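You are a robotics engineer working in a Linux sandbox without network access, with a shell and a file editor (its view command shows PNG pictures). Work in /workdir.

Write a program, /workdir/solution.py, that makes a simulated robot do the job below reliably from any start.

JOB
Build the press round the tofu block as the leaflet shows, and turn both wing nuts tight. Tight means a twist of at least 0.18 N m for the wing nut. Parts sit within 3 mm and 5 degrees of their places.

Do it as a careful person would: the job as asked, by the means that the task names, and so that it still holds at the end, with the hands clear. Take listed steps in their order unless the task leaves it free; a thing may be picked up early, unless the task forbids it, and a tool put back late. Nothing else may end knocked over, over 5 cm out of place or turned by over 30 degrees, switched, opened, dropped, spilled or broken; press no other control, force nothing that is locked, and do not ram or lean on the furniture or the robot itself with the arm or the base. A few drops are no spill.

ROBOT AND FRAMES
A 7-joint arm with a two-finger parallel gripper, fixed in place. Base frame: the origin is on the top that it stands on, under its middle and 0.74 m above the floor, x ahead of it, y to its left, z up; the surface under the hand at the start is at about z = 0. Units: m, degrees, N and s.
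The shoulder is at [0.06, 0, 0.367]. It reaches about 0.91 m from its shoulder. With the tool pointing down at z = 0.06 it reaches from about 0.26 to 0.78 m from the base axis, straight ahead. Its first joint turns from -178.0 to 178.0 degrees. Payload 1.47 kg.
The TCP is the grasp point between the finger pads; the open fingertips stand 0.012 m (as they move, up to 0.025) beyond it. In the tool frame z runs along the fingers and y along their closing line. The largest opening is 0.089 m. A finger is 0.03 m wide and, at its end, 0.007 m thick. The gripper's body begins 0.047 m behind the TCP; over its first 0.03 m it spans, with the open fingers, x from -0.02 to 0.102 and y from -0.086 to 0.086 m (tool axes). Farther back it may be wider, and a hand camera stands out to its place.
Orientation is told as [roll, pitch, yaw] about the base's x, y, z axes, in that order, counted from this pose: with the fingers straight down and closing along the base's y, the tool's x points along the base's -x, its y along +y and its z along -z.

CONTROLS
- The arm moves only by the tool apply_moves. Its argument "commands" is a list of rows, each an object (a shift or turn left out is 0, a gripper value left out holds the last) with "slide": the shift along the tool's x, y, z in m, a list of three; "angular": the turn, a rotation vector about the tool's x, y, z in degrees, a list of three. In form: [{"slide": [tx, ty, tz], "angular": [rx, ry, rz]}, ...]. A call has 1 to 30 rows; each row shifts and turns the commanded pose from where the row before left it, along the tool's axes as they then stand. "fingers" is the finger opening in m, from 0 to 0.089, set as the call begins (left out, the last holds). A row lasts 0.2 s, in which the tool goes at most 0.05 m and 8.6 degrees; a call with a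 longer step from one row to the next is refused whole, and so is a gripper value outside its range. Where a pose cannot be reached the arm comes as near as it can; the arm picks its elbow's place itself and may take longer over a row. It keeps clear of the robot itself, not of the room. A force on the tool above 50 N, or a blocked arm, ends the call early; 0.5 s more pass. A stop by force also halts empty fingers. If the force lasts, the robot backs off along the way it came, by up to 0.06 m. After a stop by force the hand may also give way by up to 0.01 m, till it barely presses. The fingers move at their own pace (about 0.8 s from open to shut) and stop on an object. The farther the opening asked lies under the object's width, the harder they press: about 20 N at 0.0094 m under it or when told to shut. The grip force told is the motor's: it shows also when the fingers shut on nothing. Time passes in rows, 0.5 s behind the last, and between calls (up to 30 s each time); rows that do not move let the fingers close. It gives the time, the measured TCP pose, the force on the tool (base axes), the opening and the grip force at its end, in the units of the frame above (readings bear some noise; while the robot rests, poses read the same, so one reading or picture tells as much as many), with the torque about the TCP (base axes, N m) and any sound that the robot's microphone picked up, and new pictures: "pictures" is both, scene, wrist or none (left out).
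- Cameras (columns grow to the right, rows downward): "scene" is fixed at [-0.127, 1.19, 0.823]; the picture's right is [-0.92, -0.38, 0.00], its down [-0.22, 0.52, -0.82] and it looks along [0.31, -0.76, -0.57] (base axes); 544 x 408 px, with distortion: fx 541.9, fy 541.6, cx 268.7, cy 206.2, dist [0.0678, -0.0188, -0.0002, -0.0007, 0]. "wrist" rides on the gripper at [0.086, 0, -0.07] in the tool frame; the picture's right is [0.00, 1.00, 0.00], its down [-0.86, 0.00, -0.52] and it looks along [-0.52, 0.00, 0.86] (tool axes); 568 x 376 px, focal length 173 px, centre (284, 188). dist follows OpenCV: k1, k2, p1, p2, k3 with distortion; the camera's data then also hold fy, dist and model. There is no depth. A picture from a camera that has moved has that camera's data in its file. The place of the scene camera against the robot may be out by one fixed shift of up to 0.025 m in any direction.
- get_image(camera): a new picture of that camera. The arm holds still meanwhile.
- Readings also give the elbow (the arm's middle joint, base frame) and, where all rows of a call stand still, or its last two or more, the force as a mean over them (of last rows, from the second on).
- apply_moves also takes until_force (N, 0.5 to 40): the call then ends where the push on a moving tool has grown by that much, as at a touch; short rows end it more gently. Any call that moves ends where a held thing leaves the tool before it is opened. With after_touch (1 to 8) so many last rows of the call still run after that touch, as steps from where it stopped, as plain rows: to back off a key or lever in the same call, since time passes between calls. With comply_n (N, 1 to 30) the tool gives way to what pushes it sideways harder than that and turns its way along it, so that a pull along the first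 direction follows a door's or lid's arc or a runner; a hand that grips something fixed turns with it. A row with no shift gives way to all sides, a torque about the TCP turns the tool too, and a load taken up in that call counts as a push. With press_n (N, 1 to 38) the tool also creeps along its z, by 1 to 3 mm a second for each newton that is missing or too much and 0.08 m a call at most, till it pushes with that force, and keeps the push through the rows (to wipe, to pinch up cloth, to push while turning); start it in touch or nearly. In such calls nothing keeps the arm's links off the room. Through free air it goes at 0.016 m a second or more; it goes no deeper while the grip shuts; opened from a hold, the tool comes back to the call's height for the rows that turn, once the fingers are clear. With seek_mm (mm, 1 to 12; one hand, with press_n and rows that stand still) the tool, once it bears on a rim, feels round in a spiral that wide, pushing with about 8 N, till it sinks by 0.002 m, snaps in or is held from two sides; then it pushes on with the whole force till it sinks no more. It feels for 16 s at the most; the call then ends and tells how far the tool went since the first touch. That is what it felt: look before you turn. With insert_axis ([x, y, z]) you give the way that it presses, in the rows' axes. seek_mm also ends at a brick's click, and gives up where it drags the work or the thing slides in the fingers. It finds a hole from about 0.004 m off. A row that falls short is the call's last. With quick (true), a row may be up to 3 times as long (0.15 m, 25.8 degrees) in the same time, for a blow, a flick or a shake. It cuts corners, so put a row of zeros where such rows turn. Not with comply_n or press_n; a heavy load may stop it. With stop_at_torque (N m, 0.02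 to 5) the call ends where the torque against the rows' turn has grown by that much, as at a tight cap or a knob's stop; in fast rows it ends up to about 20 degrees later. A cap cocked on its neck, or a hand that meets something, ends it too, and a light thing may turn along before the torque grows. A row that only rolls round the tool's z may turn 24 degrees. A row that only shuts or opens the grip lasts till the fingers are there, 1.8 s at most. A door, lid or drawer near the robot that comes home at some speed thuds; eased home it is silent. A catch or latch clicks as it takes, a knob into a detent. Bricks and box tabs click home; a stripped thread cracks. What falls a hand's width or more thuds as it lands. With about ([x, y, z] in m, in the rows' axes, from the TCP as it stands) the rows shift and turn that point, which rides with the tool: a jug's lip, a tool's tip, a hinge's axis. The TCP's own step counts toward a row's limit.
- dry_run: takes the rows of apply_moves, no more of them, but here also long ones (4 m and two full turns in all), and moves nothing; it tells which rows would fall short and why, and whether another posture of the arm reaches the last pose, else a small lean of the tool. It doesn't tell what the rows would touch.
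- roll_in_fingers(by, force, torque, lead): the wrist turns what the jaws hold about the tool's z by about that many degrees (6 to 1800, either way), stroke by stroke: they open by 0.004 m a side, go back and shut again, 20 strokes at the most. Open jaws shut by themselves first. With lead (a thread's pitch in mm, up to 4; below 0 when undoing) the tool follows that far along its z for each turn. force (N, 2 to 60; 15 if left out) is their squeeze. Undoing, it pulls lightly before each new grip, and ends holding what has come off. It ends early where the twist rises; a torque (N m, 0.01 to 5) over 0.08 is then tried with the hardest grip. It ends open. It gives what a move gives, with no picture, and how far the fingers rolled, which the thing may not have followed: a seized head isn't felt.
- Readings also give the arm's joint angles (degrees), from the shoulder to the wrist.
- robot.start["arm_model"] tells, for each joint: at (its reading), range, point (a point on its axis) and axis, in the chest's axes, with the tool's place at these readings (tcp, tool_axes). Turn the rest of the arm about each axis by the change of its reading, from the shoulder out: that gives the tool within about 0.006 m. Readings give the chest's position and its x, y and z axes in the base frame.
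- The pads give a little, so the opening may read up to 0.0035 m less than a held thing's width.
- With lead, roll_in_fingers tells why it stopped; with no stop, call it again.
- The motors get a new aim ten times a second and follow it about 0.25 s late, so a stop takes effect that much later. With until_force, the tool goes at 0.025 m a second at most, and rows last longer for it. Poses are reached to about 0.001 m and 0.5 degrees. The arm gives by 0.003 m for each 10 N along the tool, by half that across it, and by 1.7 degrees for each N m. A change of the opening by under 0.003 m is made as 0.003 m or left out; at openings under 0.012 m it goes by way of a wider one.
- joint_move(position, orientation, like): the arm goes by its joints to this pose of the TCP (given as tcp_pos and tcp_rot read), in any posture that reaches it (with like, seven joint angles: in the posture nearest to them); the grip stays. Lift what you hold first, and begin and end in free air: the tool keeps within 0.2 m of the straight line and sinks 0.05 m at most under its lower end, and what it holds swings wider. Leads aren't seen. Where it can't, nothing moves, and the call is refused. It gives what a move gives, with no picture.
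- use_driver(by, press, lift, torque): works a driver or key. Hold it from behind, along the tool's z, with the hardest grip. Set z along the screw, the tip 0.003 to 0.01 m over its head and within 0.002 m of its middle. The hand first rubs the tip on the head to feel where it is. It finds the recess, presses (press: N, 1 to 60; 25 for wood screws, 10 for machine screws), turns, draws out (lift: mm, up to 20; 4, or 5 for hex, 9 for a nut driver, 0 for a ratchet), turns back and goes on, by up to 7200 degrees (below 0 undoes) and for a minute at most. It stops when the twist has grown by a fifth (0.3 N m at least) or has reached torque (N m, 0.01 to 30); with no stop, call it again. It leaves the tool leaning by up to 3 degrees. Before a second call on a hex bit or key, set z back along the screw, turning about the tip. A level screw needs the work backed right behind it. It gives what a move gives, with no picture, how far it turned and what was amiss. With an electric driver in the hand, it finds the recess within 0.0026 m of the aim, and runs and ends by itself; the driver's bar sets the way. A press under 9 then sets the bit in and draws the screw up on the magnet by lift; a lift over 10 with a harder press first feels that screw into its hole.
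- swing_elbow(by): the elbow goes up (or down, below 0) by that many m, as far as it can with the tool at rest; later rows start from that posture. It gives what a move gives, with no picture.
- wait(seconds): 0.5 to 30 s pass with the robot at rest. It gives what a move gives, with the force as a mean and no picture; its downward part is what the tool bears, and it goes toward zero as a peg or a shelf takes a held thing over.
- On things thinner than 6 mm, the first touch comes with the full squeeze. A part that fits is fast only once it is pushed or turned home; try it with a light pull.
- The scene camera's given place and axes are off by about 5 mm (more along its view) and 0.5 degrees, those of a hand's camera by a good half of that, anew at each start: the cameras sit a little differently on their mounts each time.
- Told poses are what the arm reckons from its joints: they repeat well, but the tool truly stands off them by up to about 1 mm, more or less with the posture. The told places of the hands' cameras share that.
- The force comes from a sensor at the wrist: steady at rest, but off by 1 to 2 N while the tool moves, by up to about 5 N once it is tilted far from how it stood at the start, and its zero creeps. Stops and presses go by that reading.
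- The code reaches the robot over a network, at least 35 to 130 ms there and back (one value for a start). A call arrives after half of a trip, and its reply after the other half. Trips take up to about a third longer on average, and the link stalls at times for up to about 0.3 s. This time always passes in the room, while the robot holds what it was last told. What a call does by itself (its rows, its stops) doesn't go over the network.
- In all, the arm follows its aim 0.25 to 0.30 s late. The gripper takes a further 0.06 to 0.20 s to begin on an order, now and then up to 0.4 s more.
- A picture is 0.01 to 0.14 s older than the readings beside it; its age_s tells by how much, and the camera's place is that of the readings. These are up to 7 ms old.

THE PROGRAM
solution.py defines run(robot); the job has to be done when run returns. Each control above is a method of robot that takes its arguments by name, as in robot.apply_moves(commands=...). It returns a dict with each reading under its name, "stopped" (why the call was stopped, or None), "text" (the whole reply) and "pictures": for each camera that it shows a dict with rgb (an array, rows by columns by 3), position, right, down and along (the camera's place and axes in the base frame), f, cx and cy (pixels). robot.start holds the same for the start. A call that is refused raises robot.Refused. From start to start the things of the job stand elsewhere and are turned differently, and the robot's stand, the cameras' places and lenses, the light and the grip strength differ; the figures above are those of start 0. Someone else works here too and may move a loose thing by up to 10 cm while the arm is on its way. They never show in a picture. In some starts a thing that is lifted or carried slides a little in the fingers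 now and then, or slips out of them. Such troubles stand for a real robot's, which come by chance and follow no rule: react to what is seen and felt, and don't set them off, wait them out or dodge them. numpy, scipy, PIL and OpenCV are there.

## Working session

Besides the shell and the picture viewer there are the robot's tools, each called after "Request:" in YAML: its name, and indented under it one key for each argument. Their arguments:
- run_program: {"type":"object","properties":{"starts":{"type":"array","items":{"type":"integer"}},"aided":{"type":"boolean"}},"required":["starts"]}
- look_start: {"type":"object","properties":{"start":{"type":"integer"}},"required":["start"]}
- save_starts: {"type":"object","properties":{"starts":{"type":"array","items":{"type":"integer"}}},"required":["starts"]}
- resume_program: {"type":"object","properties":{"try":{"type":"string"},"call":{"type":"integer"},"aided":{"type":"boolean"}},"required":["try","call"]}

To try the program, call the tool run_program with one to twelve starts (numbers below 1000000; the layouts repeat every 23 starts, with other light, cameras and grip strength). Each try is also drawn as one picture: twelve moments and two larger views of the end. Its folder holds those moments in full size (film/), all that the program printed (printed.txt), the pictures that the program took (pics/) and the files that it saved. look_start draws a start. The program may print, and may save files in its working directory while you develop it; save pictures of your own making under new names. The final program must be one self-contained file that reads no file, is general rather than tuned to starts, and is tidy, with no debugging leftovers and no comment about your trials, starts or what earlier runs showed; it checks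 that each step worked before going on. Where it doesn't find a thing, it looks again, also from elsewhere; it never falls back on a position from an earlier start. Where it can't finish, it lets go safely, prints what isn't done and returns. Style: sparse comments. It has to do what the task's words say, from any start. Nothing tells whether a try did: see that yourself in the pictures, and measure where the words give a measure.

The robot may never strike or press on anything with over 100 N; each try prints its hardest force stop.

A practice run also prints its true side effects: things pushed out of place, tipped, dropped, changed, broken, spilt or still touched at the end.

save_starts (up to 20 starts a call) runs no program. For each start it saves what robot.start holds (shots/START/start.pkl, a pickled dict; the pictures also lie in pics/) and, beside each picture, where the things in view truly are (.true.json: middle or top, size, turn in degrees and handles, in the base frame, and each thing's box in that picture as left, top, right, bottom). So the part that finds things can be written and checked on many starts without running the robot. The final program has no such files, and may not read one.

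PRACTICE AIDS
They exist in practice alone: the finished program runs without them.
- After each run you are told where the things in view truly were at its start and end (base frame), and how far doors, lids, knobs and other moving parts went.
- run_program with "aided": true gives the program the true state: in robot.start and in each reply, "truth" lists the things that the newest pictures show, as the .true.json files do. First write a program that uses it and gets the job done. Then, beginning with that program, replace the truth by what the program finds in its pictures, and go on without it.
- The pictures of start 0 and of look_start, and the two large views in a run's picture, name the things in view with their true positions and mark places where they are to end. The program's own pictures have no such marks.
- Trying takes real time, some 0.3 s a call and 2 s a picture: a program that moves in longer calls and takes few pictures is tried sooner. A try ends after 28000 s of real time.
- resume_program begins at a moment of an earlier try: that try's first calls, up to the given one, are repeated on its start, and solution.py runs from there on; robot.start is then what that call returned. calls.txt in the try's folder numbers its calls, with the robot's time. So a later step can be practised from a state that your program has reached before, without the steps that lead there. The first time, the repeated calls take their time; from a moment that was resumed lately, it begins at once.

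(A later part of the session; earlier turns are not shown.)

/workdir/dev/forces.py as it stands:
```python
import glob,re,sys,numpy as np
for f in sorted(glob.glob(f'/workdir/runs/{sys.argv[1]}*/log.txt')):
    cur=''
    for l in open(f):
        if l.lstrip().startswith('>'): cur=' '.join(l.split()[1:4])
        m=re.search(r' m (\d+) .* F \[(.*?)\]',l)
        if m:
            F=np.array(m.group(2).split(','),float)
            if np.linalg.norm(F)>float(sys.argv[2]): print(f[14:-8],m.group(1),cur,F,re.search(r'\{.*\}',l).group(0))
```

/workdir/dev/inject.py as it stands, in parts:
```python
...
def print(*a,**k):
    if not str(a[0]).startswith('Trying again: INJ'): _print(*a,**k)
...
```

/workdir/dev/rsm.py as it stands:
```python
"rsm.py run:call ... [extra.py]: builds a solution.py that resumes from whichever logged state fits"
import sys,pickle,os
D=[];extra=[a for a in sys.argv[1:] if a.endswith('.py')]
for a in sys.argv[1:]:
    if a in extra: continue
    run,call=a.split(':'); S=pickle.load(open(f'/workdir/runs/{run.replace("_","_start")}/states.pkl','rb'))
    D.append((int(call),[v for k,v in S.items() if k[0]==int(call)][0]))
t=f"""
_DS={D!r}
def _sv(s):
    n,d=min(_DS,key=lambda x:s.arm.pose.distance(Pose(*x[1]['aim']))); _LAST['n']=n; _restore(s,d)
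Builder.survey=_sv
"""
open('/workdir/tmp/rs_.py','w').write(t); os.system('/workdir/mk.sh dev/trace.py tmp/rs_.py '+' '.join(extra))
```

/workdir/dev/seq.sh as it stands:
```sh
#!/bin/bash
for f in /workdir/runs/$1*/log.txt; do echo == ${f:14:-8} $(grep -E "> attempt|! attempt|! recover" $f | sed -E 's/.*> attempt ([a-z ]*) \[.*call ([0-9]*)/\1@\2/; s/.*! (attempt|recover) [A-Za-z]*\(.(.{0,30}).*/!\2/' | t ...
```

```bash
cd /workdir && dev/seq.sh 090 | cut -c1-220 | tail -40; python3 dev/forces.py 090 10 | tail -30; dev/seq.sh 091 | cut -c1-220 | tail -40; python3 dev/forces.py 091 10 | tail -30
```

```text
== 090_start184 bar@423 bar@456 !INJ') bar@491 !INJ') bar@529 collar@533 !INJ') collar@563 !INJ') collar@598 collar@602 wing nut@639 !the wing nut isn't in the fing wing nut@662 wing nut@684 !INJ') wing nut@720 !INJ') wi
== 091_start143 bar@383 !INJ') bar@413 !INJ') bar@446 collar@450 !INJ') collar@484 !INJ') collar@517 collar@540 wing nut@545 !INJ') wing nut@576 !INJ') wing nut@674 !INJ') wing nut@711 wing nut@722 wing nut@739 wing nut@
```

```bash
cd /workdir && python3 - <<'E'
import ast,re,collections
s=open('solution.py').read()
t=ast.parse(s)
names=collections.Counter(re.findall(r'[A-Za-z_]\w*',s))
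defs=set()
for n in ast.walk(t):
    if isinstance(n,(ast.FunctionDef,ast.ClassDef)): defs.add(n.name)
    elif isinstance(n,ast.Name) and isinstance(n.ctx,ast.Store): defs.add(n.id)
    elif isinstance(n,ast.Attribute) and isinstance(n.ctx,ast.Store): defs.add(n.attr)
    elif isinstance(n,ast.alias): defs.add(n.asname or n.name)
    elif isinstance(n,ast.arg): defs.add(n.arg)
print([d for d in defs if names[d]<2])
for f in ast.walk(t):
    if isinstance(f,ast.FunctionDef):
        loads={n.id for n in ast.walk(f) if isinstance(n,ast.Name) and isinstance(n.ctx,ast.Load)}
        st={n.id for n in ast.walk(f) if isinstance(n,ast.Name) and isinstance(n.ctx,ast.Store)}|{a.arg for a in f.args.args}
        u=st-loads-{'_','self'}
        if u: print(f.name,u)
al={n.attr for n in ast.walk(t) if isinstance(n,ast.Attribute) and isinstance(n.ctx,ast.Load)}
print({n.attr for n in ast.walk(t) if isinstance(n,ast.Attribute) and isinstance(n.ctx,ast.Store)}-al)
E
sed -n 1,15p solution.py; sed -n 1640,2054p solution.py
```

```text
['__matmul__', '__iter__', '__call__']
colour_contrast {'total'}
{'reply'}
"""Builds the tofu press in the leaflet's order and tightens both wing nuts."""
import contextlib
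import functools
import itertools

import cv2
import numpy as np
from scipy.spatial import ConvexHull
from scipy.spatial.distance import cdist
from scipy.spatial.transform import Rotation

MM = 0.001
X, Y, Z = np.eye(3)


# ---------------------------------------------------------------- building

ENTRY = {TOFU: 8, LONG_SIDE: 8, SHORT_SIDE: 54, LID: 18, BAR: 36, COLLAR: 20, NUT: 8}  # mm over the seat
HOME = {LONG_SIDE: 3.5, SHORT_SIDE: 13}
THREAD_PITCH = 1.25 * MM
THREAD_START, WING_GRIP, CLEAR_OF_WINGS = 149.7 * MM, 4.2 * MM, 54 * MM
TIGHT = 0.3  # N m, with a margin over the 0.18 asked for


class Builder(Scout):
    def __init__(self, robot):
        super().__init__(robot)
        self.held = self.grasp = self.in_hand = None
        self.target, self.mishaps, self.as_planned = self.arm.pose, [], True

    def room(self):
        return Room(self.bench, self.held) if self.held else super().room()

    def outline(self):
        load = [self.in_hand(self.held.kind.surface[::5])] if self.held else []
        return np.vstack([super().outline(), *load])

    def rise(self, level=HIGH):
        super().rise(level)
        if self.held:
            self.check_grip()

    def planner(self, thing):
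        return Planner(self.bench, thing, self.mishaps)

    def approach(self, thing, planner):
        """Brings the fingers over a part, looking at it from two heights. Returns the grasp."""
        arm, views, looks, last = self.arm, [], 0, None

        def bias(tool):
            return last.angle(tool) / 20 + last.distance(tool) / 0.03 if last else 0

        def near_last(tool):
            return tool.angle(last) < 16 and tool.distance(last) < 0.012

        while len(views) < 7:
            plan = planner.first_move(thing.pose, bias)[1]
            if len(views) < 4 or (plan and near_last(thing.pose @ plan.tool)):
                grasp = plan
            if grasp is None:
                raise Lost(f"the {thing.kind.name} can't be gripped where it lies")
            tool = self.target = thing.pose @ grasp.tool
            if looks and not near_last(tool):
                looks = 0
            if looks == 2:
                return grasp
            tips = tool(finger_skin(round(grasp.opening / MM)))[:, 2].min()
            level_with_top, last = tool.shifted(way_out(tool) * (thing.top - tips)), tool
            if looks:
                arm.move(level_with_top.shifted(0.012 * Z), 5 * MM, until_force=6)
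            else:
                self.travel(self.aloft(level_with_top), level_with_top, tool)
                arm.move(level_with_top.shifted(0.06 * Z), 0.02, fingers=grasp.opening, until_force=10)
            views, looks = views + [self.look()], looks + 1
            self.recognise(thing, views[-3:])
        raise Lost(f"the {thing.kind.name} can't be made out")

    def reach_for(self, thing, grasp):
        """Lowers the fingers to a part. Where they are to end at the floor, they feel for it."""
        arm, tool = self.arm, thing.pose @ grasp.tool
        height = (arm.aim.p - tool.p) @ way_out(tool)
        arm.move(tool.shifted(way_out(tool) * (height - 6 * MM)), 5 * MM, fingers=grasp.opening)
        tips, open_tips = (tool(finger_skin(round(opening / MM))) for opening in (grasp.width, grasp.opening))
        spare = (tips[:, 2] - self.bench.floor(tips, -2 * MM)).min()
        if spare > 2 * MM:
            arm.line(tool, 2 * MM, until_force=4)
        elif arm.line(tool.shifted(MM * Z), 2 * MM, until_force=4):
            arm.shift(-7 * MM * Z, 0.7 * MM, until_force=3)
            arm.shift(Z * (open_tips[:, 2].min() - tips[:, 2].min() + max(spare, 0) - 0.5 * MM))
        if arm.pose.distance(tool) > 3 * MM:
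            raise Failed(f"the fingers didn't get down to the {thing.kind.name}")

    def push(self, thing, shove):
        arm, start = self.arm, thing.pose @ shove.tool
        if shove.drag:
            if arm.line(start.shifted(4 * MM * Z), 2 * MM, until_force=3, fingers=0):
                arm.shift(-0.012 * Z, 0.7 * MM, until_force=3)
            arm.shift(shove.stroke, 4 * MM, press_n=4)
            arm.aim = arm.pose
        else:
            self.reach_for(thing, shove)
            arm.shift(shove.stroke, 3 * MM, until_force=5)
            arm.shift(-8 * MM * unit(shove.stroke), 3 * MM, until_force=5)
        thing.pose = thing.pose.shifted(arm.pose.p - start.p)
        self.mishaps.append(start)
        self.recover(thing)

    def take(self, thing, grasp):
        arm, kind = self.arm, thing.kind
        if kind is TOFU:
            self.squeeze_gently(grasp)
        else:
            arm.grip(grasp.width - 0.014)
        if arm.opening > grasp.width + 5 * MM:
            arm.grip(grasp.opening)
            raise Failed(f"the fingers didn't shut on the {kind.name}")
        if arm.opening < 2 * MM:
            raise Lost(f"the fingers shut on no {kind.name}")
        self.held, self.in_hand = thing, arm.pose.inv() @ thing.pose
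        self.grasp, self.as_planned = grasp, kind is TOFU or arm.opening > grasp.width - 5 * MM
        arm.shift(0.016 * Z, 4 * MM, until_force=15)
        if arm.force[2] < -6:
            arm.line(thing.pose @ self.in_hand.inv(), 2 * MM)
            self.release()
            raise Failed(f"the {kind.name} doesn't come up")
        self.inspect_grip(self.look())

    def squeeze_gently(self, grasp):
        """The fingers may chatter on the soft block and shake it loose. Grips anew till its weight hangs calmly."""
        arm, tool = self.arm, self.arm.aim
        loose, snug = min(grasp.width + MM, WIDE_OPEN), grasp.width - max(7.6 * MM, grasp.width / 8)
        raised = tool.shifted((fingertip(snug) - fingertip(loose) + 0.3 * MM) * Z)
        for _ in range(8):
            arm.rest(6, fingers=loose)
            unloaded = arm.force[2]
            arm.follow([raised] * 6, fingers=snug)
            squeeze = arm.squeeze if arm.shift(4 * MM * Z) else 0
            if squeeze > 1.5 and arm.rest(3) and abs(arm.squeeze - squeeze) < 1.5 and unloaded - arm.force[2] > 0.8:
                return
            arm.grip(grasp.opening)
            arm.line(tool, 2 * MM, until_force=4)
        raise Lost("the tofu doesn't come up")

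    def holding(self):
        if self.held and self.arm.squeeze <= 1:
            self.arm.rest(3)  # On a soft thing the reading can dip for a moment.
        return bool(self.held) and self.arm.squeeze > 1 and self.arm.opening > 2 * MM

    def check_grip(self):
        if not self.holding():
            raise Lost(f"the {self.held.kind.name} isn't in the fingers")

    def inspect_grip(self, view):
        """Finds how the held part sits between the pads."""
        thing, tool = self.held, self.arm.pose
        self.check_grip()
        thing.pose = tool @ self.in_hand
        pose, score = fit_in_hand(*thing, view)
        if score > SURE and thing.kind is not TOFU:
            thing.pose, self.in_hand = pose, tool.inv() @ pose
        return score

    def present_grasp(self):
        width, direct = self.arm.opening, self.grasp.direct and self.as_planned
        return Grasp(self.in_hand.inv(), width / MM, (self.grasp.opening - width) / MM, 0, direct)

    def release(self):
        self.held.pose, self.held = self.arm.pose @ self.in_hand, None
        self.arm.grip(self.grasp.opening)

    def withdraw(self):
        self.arm.shift(0.035 * way_out(self.arm.aim), 0.01)

    def let_go(self):
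        self.release()
        self.withdraw()

    def put_down(self):
        """Leaves the held part on the bench, so that it can be taken in a better way."""
        arm, thing = self.arm, self.held
        put, rest = self.planner(thing).stop(self.present_grasp(), arm.pose @ self.in_hand)
        tool = self.target = put @ self.in_hand.inv()
        self.travel(tool.shifted(0.04 * Z), tool, level=LOW)
        self.inspect_grip(self.look())
        if thing.kind not in RIGHTS_ITSELF:
            arm.move((put @ self.in_hand.inv()).shifted(0.025 * Z))
        self.lower()
        self.let_go()
        thing.pose = rest

    def lower(self):
        pose = self.arm.pose @ self.in_hand
        drop = pose(self.held.kind.corners)[:, 2].min() - self.bench.floor(pose.p)
        if self.arm.shift((4 * MM - drop) * Z, 3 * MM, until_force=4):
            self.arm.shift(-9 * MM * Z, 0.7 * MM, until_force=2.5)

    def aim_at(self, seat, height):
        """The tool's pose that holds the part at a height over its seat."""
        return (self.bench.base.pose @ seat).shifted(height * Z) @ self.in_hand.inv()

    def carry(self, seat):
        kind = self.held.kind
        home = self.target = self.aim_at(seat, 0)
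        above = self.aloft(self.aim_at(seat, ENTRY[kind] * MM + 0.03), LOW)
        self.travel(above, *(half_turn(home) if kind is NUT else [home]), inertia=1.5 if kind is TOFU else 0.1,
                    level=LOW)

    def come_close(self, seat):
        if self.arm.aim.angle(self.aim_at(seat, 0)) > 25:
            self.travel(self.aloft(self.aim_at(seat, 0)), self.aim_at(seat, 0))
        self.arm.move(self.aim_at(seat, 0).at_height(self.arm.aim.p[2] - 0.01), 0.02)
        self.arm.move(self.aim_at(seat, (ENTRY[self.held.kind] + 7) * MM), 5 * MM, until_force=5)

    def line_up(self, seat, least=0.58):
        """Brings the held part to just over the place where it meets the press, looking at both on the way."""
        for step in self.carry, self.come_close:
            step(seat)
            view = self.look()
            self.inspect_grip(view)
            if self.track_base(view, [self.held]) < least:
                self.search_base([(self.held.kind, self.in_hand)])
                return self.line_up(seat, 0)

    def height_over(self, seat):
        return self.arm.pose.p[2] - self.aim_at(seat, 0).p[2]

    def touch_down(self, seat):
        """Lowers the held part toward its seat till it bears on something."""
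        for level, stride in (ENTRY[self.held.kind] - 3, 0.8), (3, 1.5), (-8, 0.8):
            drop = self.height_over(seat) - level * MM
            if drop > 0 and not self.arm.shift(-drop * Z, stride * MM, until_force=3.5):
                break

    def insert(self, seat):
        """Lowers the held part into its seat, feeling round for the way in where it meets a rim."""
        arm, kind = self.arm, self.held.kind
        arm.move(self.aim_at(seat, max(self.height_over(seat), (ENTRY[kind] + 3) * MM)), 2 * MM)
        for _ in range(5):
            self.touch_down(seat)
            if kind in (TOFU, NUT) or self.height_over(seat) < HOME.get(kind, 8) * MM:
                return
            arm.press_down(6, seek_mm=4)
            if self.height_over(seat) < HOME.get(kind, 8) * MM:
                return
        raise Failed(f"the {kind.name} didn't go in")

    def confirm(self, thing, seat):
        """Checks from the pictures that a part sits in its place."""
        bench, views = self.bench, []
        for side in None, 70, -70:
            views.append(self.look_at(thing.pose.p, side, 0.22) if side else self.look())
            if side:
                self.track_base(views[-1], [thing])
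            score, pose = bench.fit_in_seat(thing.kind, seat, views, thing)
            if score > 0.4 and bench.seats_under(Thing(thing.kind, pose)) and pose.p[2] < seat.p[2] + 3.2 * MM:
                thing.pose = pose
                bench.loose.remove(thing)
                bench.seated.append(thing)
                return score
        raise Failed(f"the {thing.kind.name} doesn't sit right")

    def start_thread(self):
        """Gives the held nut a quarter turn and pulls on it, at spots all round, till the thread has taken it."""
        arm, nut, above = self.arm, self.held, self.arm.aim.shifted(3 * MM * Z)
        for offset in circle(0, 1.7, 0, 6):
            arm.follow(helix(arm.aim, (arm.pose @ self.in_hand).p, 90, 8), press_n=3)
            arm.aim = arm.pose
            came_up = any(arm.shift(3 * MM * Z, 0.3 * MM, until_force=2.5) for _ in ("unload", "pull"))
            self.check_grip()
            if not came_up:
                self.release()
                nut.pose = nut.pose.at_height(THREAD_START)
                return
            arm.move(above.shifted(offset))
            arm.shift(-7 * MM * Z, 0.8 * MM, until_force=3.5)
        raise Failed("the wing nut didn't take the thread")

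    def screw_down(self, nut, side):
        """Turns a started nut down its stud by the flats of its wings till it is tight.

        Each half turn begins with the camera toward the heading side."""
        arm, done = self.arm, (side - heading(nut.pose.x) + 20) % 180 - 20
        start = pointing_down(nut.pose.p + (WING_GRIP + fingertip(0)) * Z, side - done)
        for _ in range(20):
            back = (heading(start.x) - heading(arm.aim.x) + 170) % 360 - 170
            arm.follow(helix(arm.aim, start.p, -back, 20 if arm.aim.distance(start) < MM else 8, 0))
            arm.move(start, 5 * MM, until_force=10)
            arm.grip(0)
            if arm.opening < MM:
                raise Lost("the wing nut isn't on its stud")
            if arm.opening > 8 * MM:
                start = start.shifted(1.5 * MM * Z)
            elif not arm.follow(helix(start, start.p, 180 - done, 4), stop_at_torque=0.08) and self.tighten():
                nut.pose = Pose(nut.pose.p, turn(Z, heading(arm.pose.x)))
                return arm.grip(CLEAR_OF_WINGS)
            else:
                done = (side - heading(arm.aim.x) + 20) % 180 - 20
                start = pointing_down(arm.aim.p, side - done)
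            drag = arm.force
            arm.grip(CLEAR_OF_WINGS)
            start = start.shifted((drag - arm.force) * [1, 1, 0] * 0.07 * MM)
        raise Failed("the wing nut doesn't come tight")

    def tighten(self):
        """Turns on in small steps from where a stroke has ended early. Tells whether the nut has come tight."""
        arm = self.arm
        if not arm.stopped:
            arm.grip(CLEAR_OF_WINGS)
            raise Failed("the wrist can't turn the wing nut from this side")
        for _ in range(22):
            if not arm.follow([arm.aim @ Pose(R=turn(Z, 2))]):
                break
            twist = arm.torque[2]
            arm.rest(1)
            if min(twist, arm.torque[2]) > TIGHT:
                return True
        return False

    def draw_out(self):
        """Lifts the held part gently till it is over the studs. Tells whether it came free."""
        arm = self.arm
        arm.shift(2 * MM * Z)
        arm.line(arm.aim.at_height(self.aloft(arm.aim).p[2]), 2 * MM, until_force=4)
        return not arm.stopped

    def recover(self, thing):
        """Frees the hand after a mishap, and plans where to look for the part."""
        at_press = self.bench.near_press(self.arm.pose.p)
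        if self.holding() and (not at_press or self.draw_out()):
            return self.put_down()
        last_seen = thing.pose.p
        if self.held:
            self.release()
            slipped = thing.pose.p
            self.trail[:0] = slipped + 0.04 * unit(last_seen - slipped), (slipped + last_seen) / 2, last_seen
            self.plan_search()
        else:
            self.agenda.insert(0, (last_seen, *SEARCHES[0]))
        if thing in self.bench.loose:
            self.bench.loose.remove(thing)
        self.rise()
        self.arm.grip(WIDE_OPEN)
        if at_press:
            self.search_base()

    def awkwardness(self, thing):
        cost, off_base = self.planner(thing).first_move(thing.pose)[0], self.bench.floor(thing.pose.p) < 0.02
        return cost >= LAST_RESORT, off_base, cost + 5 * thing.pose.distance(self.bench.base.pose)

    def finish(self, thing, seat, side):
        if thing.kind is NUT:
            self.screw_down(thing, side)
        self.withdraw()
        self.confirm(thing, seat)

    def attempt(self, thing):
        """Takes a part to its seat, or else to a place where it can be taken in a better way."""
        planner = self.planner(thing)
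        if self.bench.seats_under(thing):
            grasp = upright_grasps(thing.kind)[0]
            seat = planner.best_seat(grasp)[1]
            home = self.target = self.bench.base.pose @ seat @ grasp.tool
            self.travel(home.at_height(self.aloft(home).p[2]), *half_turn(home) * (thing.kind is NUT))
            self.arm.grip(CLEAR_OF_WINGS)
            return self.finish(thing, seat, heading(home.x))
        grasp = self.approach(thing, planner)
        if isinstance(grasp, Shove):
            return self.push(thing, grasp)
        self.reach_for(thing, grasp)
        self.take(thing, grasp)
        grasp = self.present_grasp()
        cost, seat = planner.best_seat(grasp) if grasp.direct else (np.inf, None)
        if cost == np.inf:
            return self.put_down()
        self.line_up(seat)
        self.insert(seat)
        side = heading(self.arm.aim.x)
        if thing.kind is NUT:
            self.start_thread()
        else:
            self.release()
        self.finish(thing, seat, side)

    def mount_part(self, kind):
        thing, self.trail = None, self.trail if any(map(self.bench.missing, SEATS)) else []
        self.plan_search()
        for _ in range(25):
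            parts = self.find(kind)
            thing = thing if thing in parts else min(parts, key=self.awkwardness)
            for step in self.attempt, self.recover, self.recover:
                try:
                    step(thing)
                    break
                except Failed as trouble:
                    print(f"Trying again: {trouble}.")
                    self.mishaps += [self.target] * (step == self.attempt)
                    self.bench.phantoms += [Thing(*thing)] * (isinstance(trouble, Lost) and not self.held)
            if thing in self.bench.seated:
                return
            if self.held:
                break
        raise Failed(f"the {kind.name} couldn't be fitted")


def helix(tool, axis, angle, step, pitch=THREAD_PITCH):
    """The way of a tool that turns a right-handed nut down an upright axis."""
    angles = np.linspace(0, angle, int(abs(angle) / step) + 2)[1:]
    return [tool.turned(turn(-Z, a), axis).shifted(-pitch * a / 360 * Z) for a in angles]


def half_turn(tool):
    """The poses through which a tool turns a nut in one stroke, with some room to spare at both ends."""
    return [tool @ Pose(R=turn(Z, angle)) for angle in (-15, 90, 195)]


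def run(robot):
    builder = Builder(robot)
    try:
        builder.survey()
        while builder.bench.parts_left():
            builder.mount_part(builder.bench.parts_left()[0])
        print("The press is built and both wing nuts are tight.")
    except Failed as trouble:
        left = builder.bench.parts_left() if builder.bench else SEATS
        print(f"Stopped: {trouble}. Not done: {', '.join(kind.name for kind in left)}.")
        if builder.holding():
            builder.lower()
            builder.let_go()
    with contextlib.suppress(Failed):
        builder.rise()
```

```bash
cd /workdir && grep -n "total" solution.py | head; grep -n "\.reply" solution.py dev/*.py | head; sed -n '/def colour_contrast/,/^$/p' solution.py; sed -n '/^class Arm/,/^# ----/p' solution.py
```

```text
494:    total, weight = 0.3, 3
501:        total, weight = total + worth * np.clip(np.sort(around)[:, 1] - within.mean(1), 0, 1), weight + worth
502:    best = np.argmax(total / weight - 2 * np.abs(shifts[:, 0]))
503:    return pose @ Pose(shifts[best]), (total / weight)[best]
643:        for total, mask in zip(sums, (inside, ring)):
648:            total += stride * np.array([kind.likeness(view.colours[tuple(plain.T)]).sum(), len(plain), len(pixels)])
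solution.py:793:        self.reply = reply
dev/e31.py:5:        if not ok: print(a.reply['text'][:400]); break
dev/e32.py:3:    def rec(tag): D.append((tag,a.pose.p,a.pose.R,a.joints,a.reply['elbow'],a.stopped))
dev/e33.py:8:    print('legs',base(),a.reply['clock'])
dev/e33.py:10:    print('back',base(),a.reply['clock'])
dev/e33.py:11:    a.swing_to(g); print('one',base(),a.reply['clock'],a.reply['text'][:600])
dev/e33.py:12:    a.swing_to(q0); print('one back',base(),a.reply['clock'])
dev/e4.py:31:                if not a.line(a.aim.at_height(c[2]+0.085)): print(n,'short',a.reply['text'][-200:])
dev/e6.py:14:    a.line(T.shifted(-0.005*Z),0.001,until_force=3); s.st('touch'); log(a.reply['text']); s.look(); log(TRUTH['wing nut'])
dev/e6.py:18:            if k==0 and j==0: log(a.reply['text'])
def colour_contrast(kind, pose, views, ignored, backdrop):
    """How much more a posed thing has its colour than its surroundings do, where no backdrop shows through."""
    sums = np.zeros((2, 3))
    for view in views:
        inside = view.covered([(kind, pose)])
        ring = cv2.dilate(inside, np.ones((7, 7))) & ~inside & ~view.covered(ignored)
        for total, mask in zip(sums, (inside, ring)):
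            pixels = np.argwhere(mask & view.clear)
            stride = len(pixels) // 500 + 1
            pixels = pixels[::stride]
            plain = pixels[view.sees(view.on_table(pixels[:, ::-1]), backdrop)]
            total += stride * np.array([kind.likeness(view.colours[tuple(plain.T)]).sum(), len(plain), len(pixels)])
    within, around = sums[:, 0] / np.maximum(sums[:, 1], 0.4 * sums[:, 2] + 1)
    return within - around

class Arm:
    """The robot's controls in the base frame. aim is the commanded pose, pose the measured one."""

    def __init__(self, robot):
        self.robot = robot
        self._read(robot.start)
        self.aim = self.pose

    def _read(self, reply):
        self.reply = reply
        turned = Rotation.from_euler("xyz", reply["tcp_rot"], degrees=True).as_matrix()
        self.pose = Pose(reply["tcp_pos"], turned @ TOOL_DOWN)
        self.joints, self.opening = np.array(reply["joint angles"]), reply["gripper_width"]
        self.force, self.torque = np.array(reply["ft_force"]), np.array(reply["ft_torque"])
        self.squeeze, self.stopped = reply["gripper_force"], reply["stopped"]

    def _rows(self, path):
        """The rows for a path, rounded as the robot does it, and the pose at which they end."""
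        rows, end = [], self.aim
        for pose in path:
            move = end.inv() @ pose
            slide, angular = move.p.round(4), Rotation.from_matrix(move.R).as_rotvec(degrees=True).round(1)
            rows.append({"slide": slide.tolist(), "angular": angular.tolist()})
            end = end @ Pose(slide, turn(angular, np.linalg.norm(angular)))
        return rows, end

    def follow(self, path, **options):
        """Runs through the poses, one row each. Tells whether the tool got to the last."""
        for part in (path[i:i + 30] for i in range(0, len(path), 30)):
            rows, end = self._rows(part)
            try:
                self._read(self.robot.apply_moves(commands=rows, **options))
            except self.robot.Refused as reason:
                raise Failed(f"the robot refused a move ({reason})") from reason
            if self.stopped or self.pose.distance(end) > 5 * MM or self.pose.angle(end) > 3:
                passed = [self.pose]
                if "row's line" in str(self.stopped):
                    passed = [p for a, b in zip([self.aim] + part, part) for p in steps(a, b, 0.2 * MM, 0.2)]
                self.aim = min(passed, key=lambda p: p.distance(self.pose) + MM * p.angle(self.pose))
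                return False
            self.aim = end
        return True

    def line(self, goal, stride=0.045, **options):
        return self.follow(steps(self.aim, goal, stride), **options)

    def move(self, goal, stride=0.045, **options):
        if not self.line(goal, stride, **options):
            raise Failed(f"the hand didn't get there ({self.stopped or 'out of reach'})")

    def shift(self, by, stride=0.045, **options):
        return self.line(self.aim.shifted(by), stride, **options)

    def rest(self, rows=2, **options):
        return self.follow([self.aim] * rows, **options)

    def press_down(self, force, **options):
        self.rest(press_n=force, insert_axis=(-self.aim.R[2]).tolist(), **options)
        self.aim = self.pose

    def grip(self, opening):
        self.rest(1, fingers=float(np.clip(opening, 0, WIDE_OPEN)))

    def swing_to(self, joints, splits=3):
        """Goes straight to a posture by the joints, in shorter legs where the robot refuses a long one.

        Tells whether the robot found a way."""
        goal = tool_at(joints)
        angles = Rotation.from_matrix(goal.R @ TOOL_DOWN).as_euler("xyz", degrees=True)
        try:
            self._read(self.robot.joint_move(position=goal.p.tolist(), orientation=angles.tolist(),
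                                             like=joints.tolist()))
        except self.robot.Refused:
            return splits > 0 and all(self.swing_to(q, splits - 1) for q in ((self.joints + joints) / 2, joints))
        self.aim = goal
        if self.stopped or self.pose.distance(goal) > 5 * MM:
            self.aim = self.pose
            raise Failed(f"the arm stopped on its way ({self.stopped})")
        return True


# ---------------------------------------------------------------- what lies where
```

```bash
cd /workdir && grep -n "reply" dev/trace.py dev/common.py dev/rs.py dev/rsm.py | head; sed -i '/^        self.reply = reply$/d' src/d_arm.py && ./mk.sh && wc -l solution.py && rm -rf tmp/src_092 && cp -r src tmp/src_092 && cp solution.py tmp/solution_092.py && grep -n -i "truth\|open(\|pickle\|imwrite" solution.py; tail -3 solution.py
```

```text
dev/trace.py:85:    print('cpu',round(_t.process_time()-t),'pics',len(_V),'clock',_B[0].arm.reply['clock'])
2053 solution.py
            builder.let_go()
    with contextlib.suppress(Failed):
        builder.rise()
```

```bash
cd /workdir && sed -i "s/,'clock',_B\[0\].arm.reply\['clock'\]//" dev/trace.py && sed -n 85p dev/trace.py
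```

```text
    print('cpu',round(_t.process_time()-t),'pics',len(_V))
```

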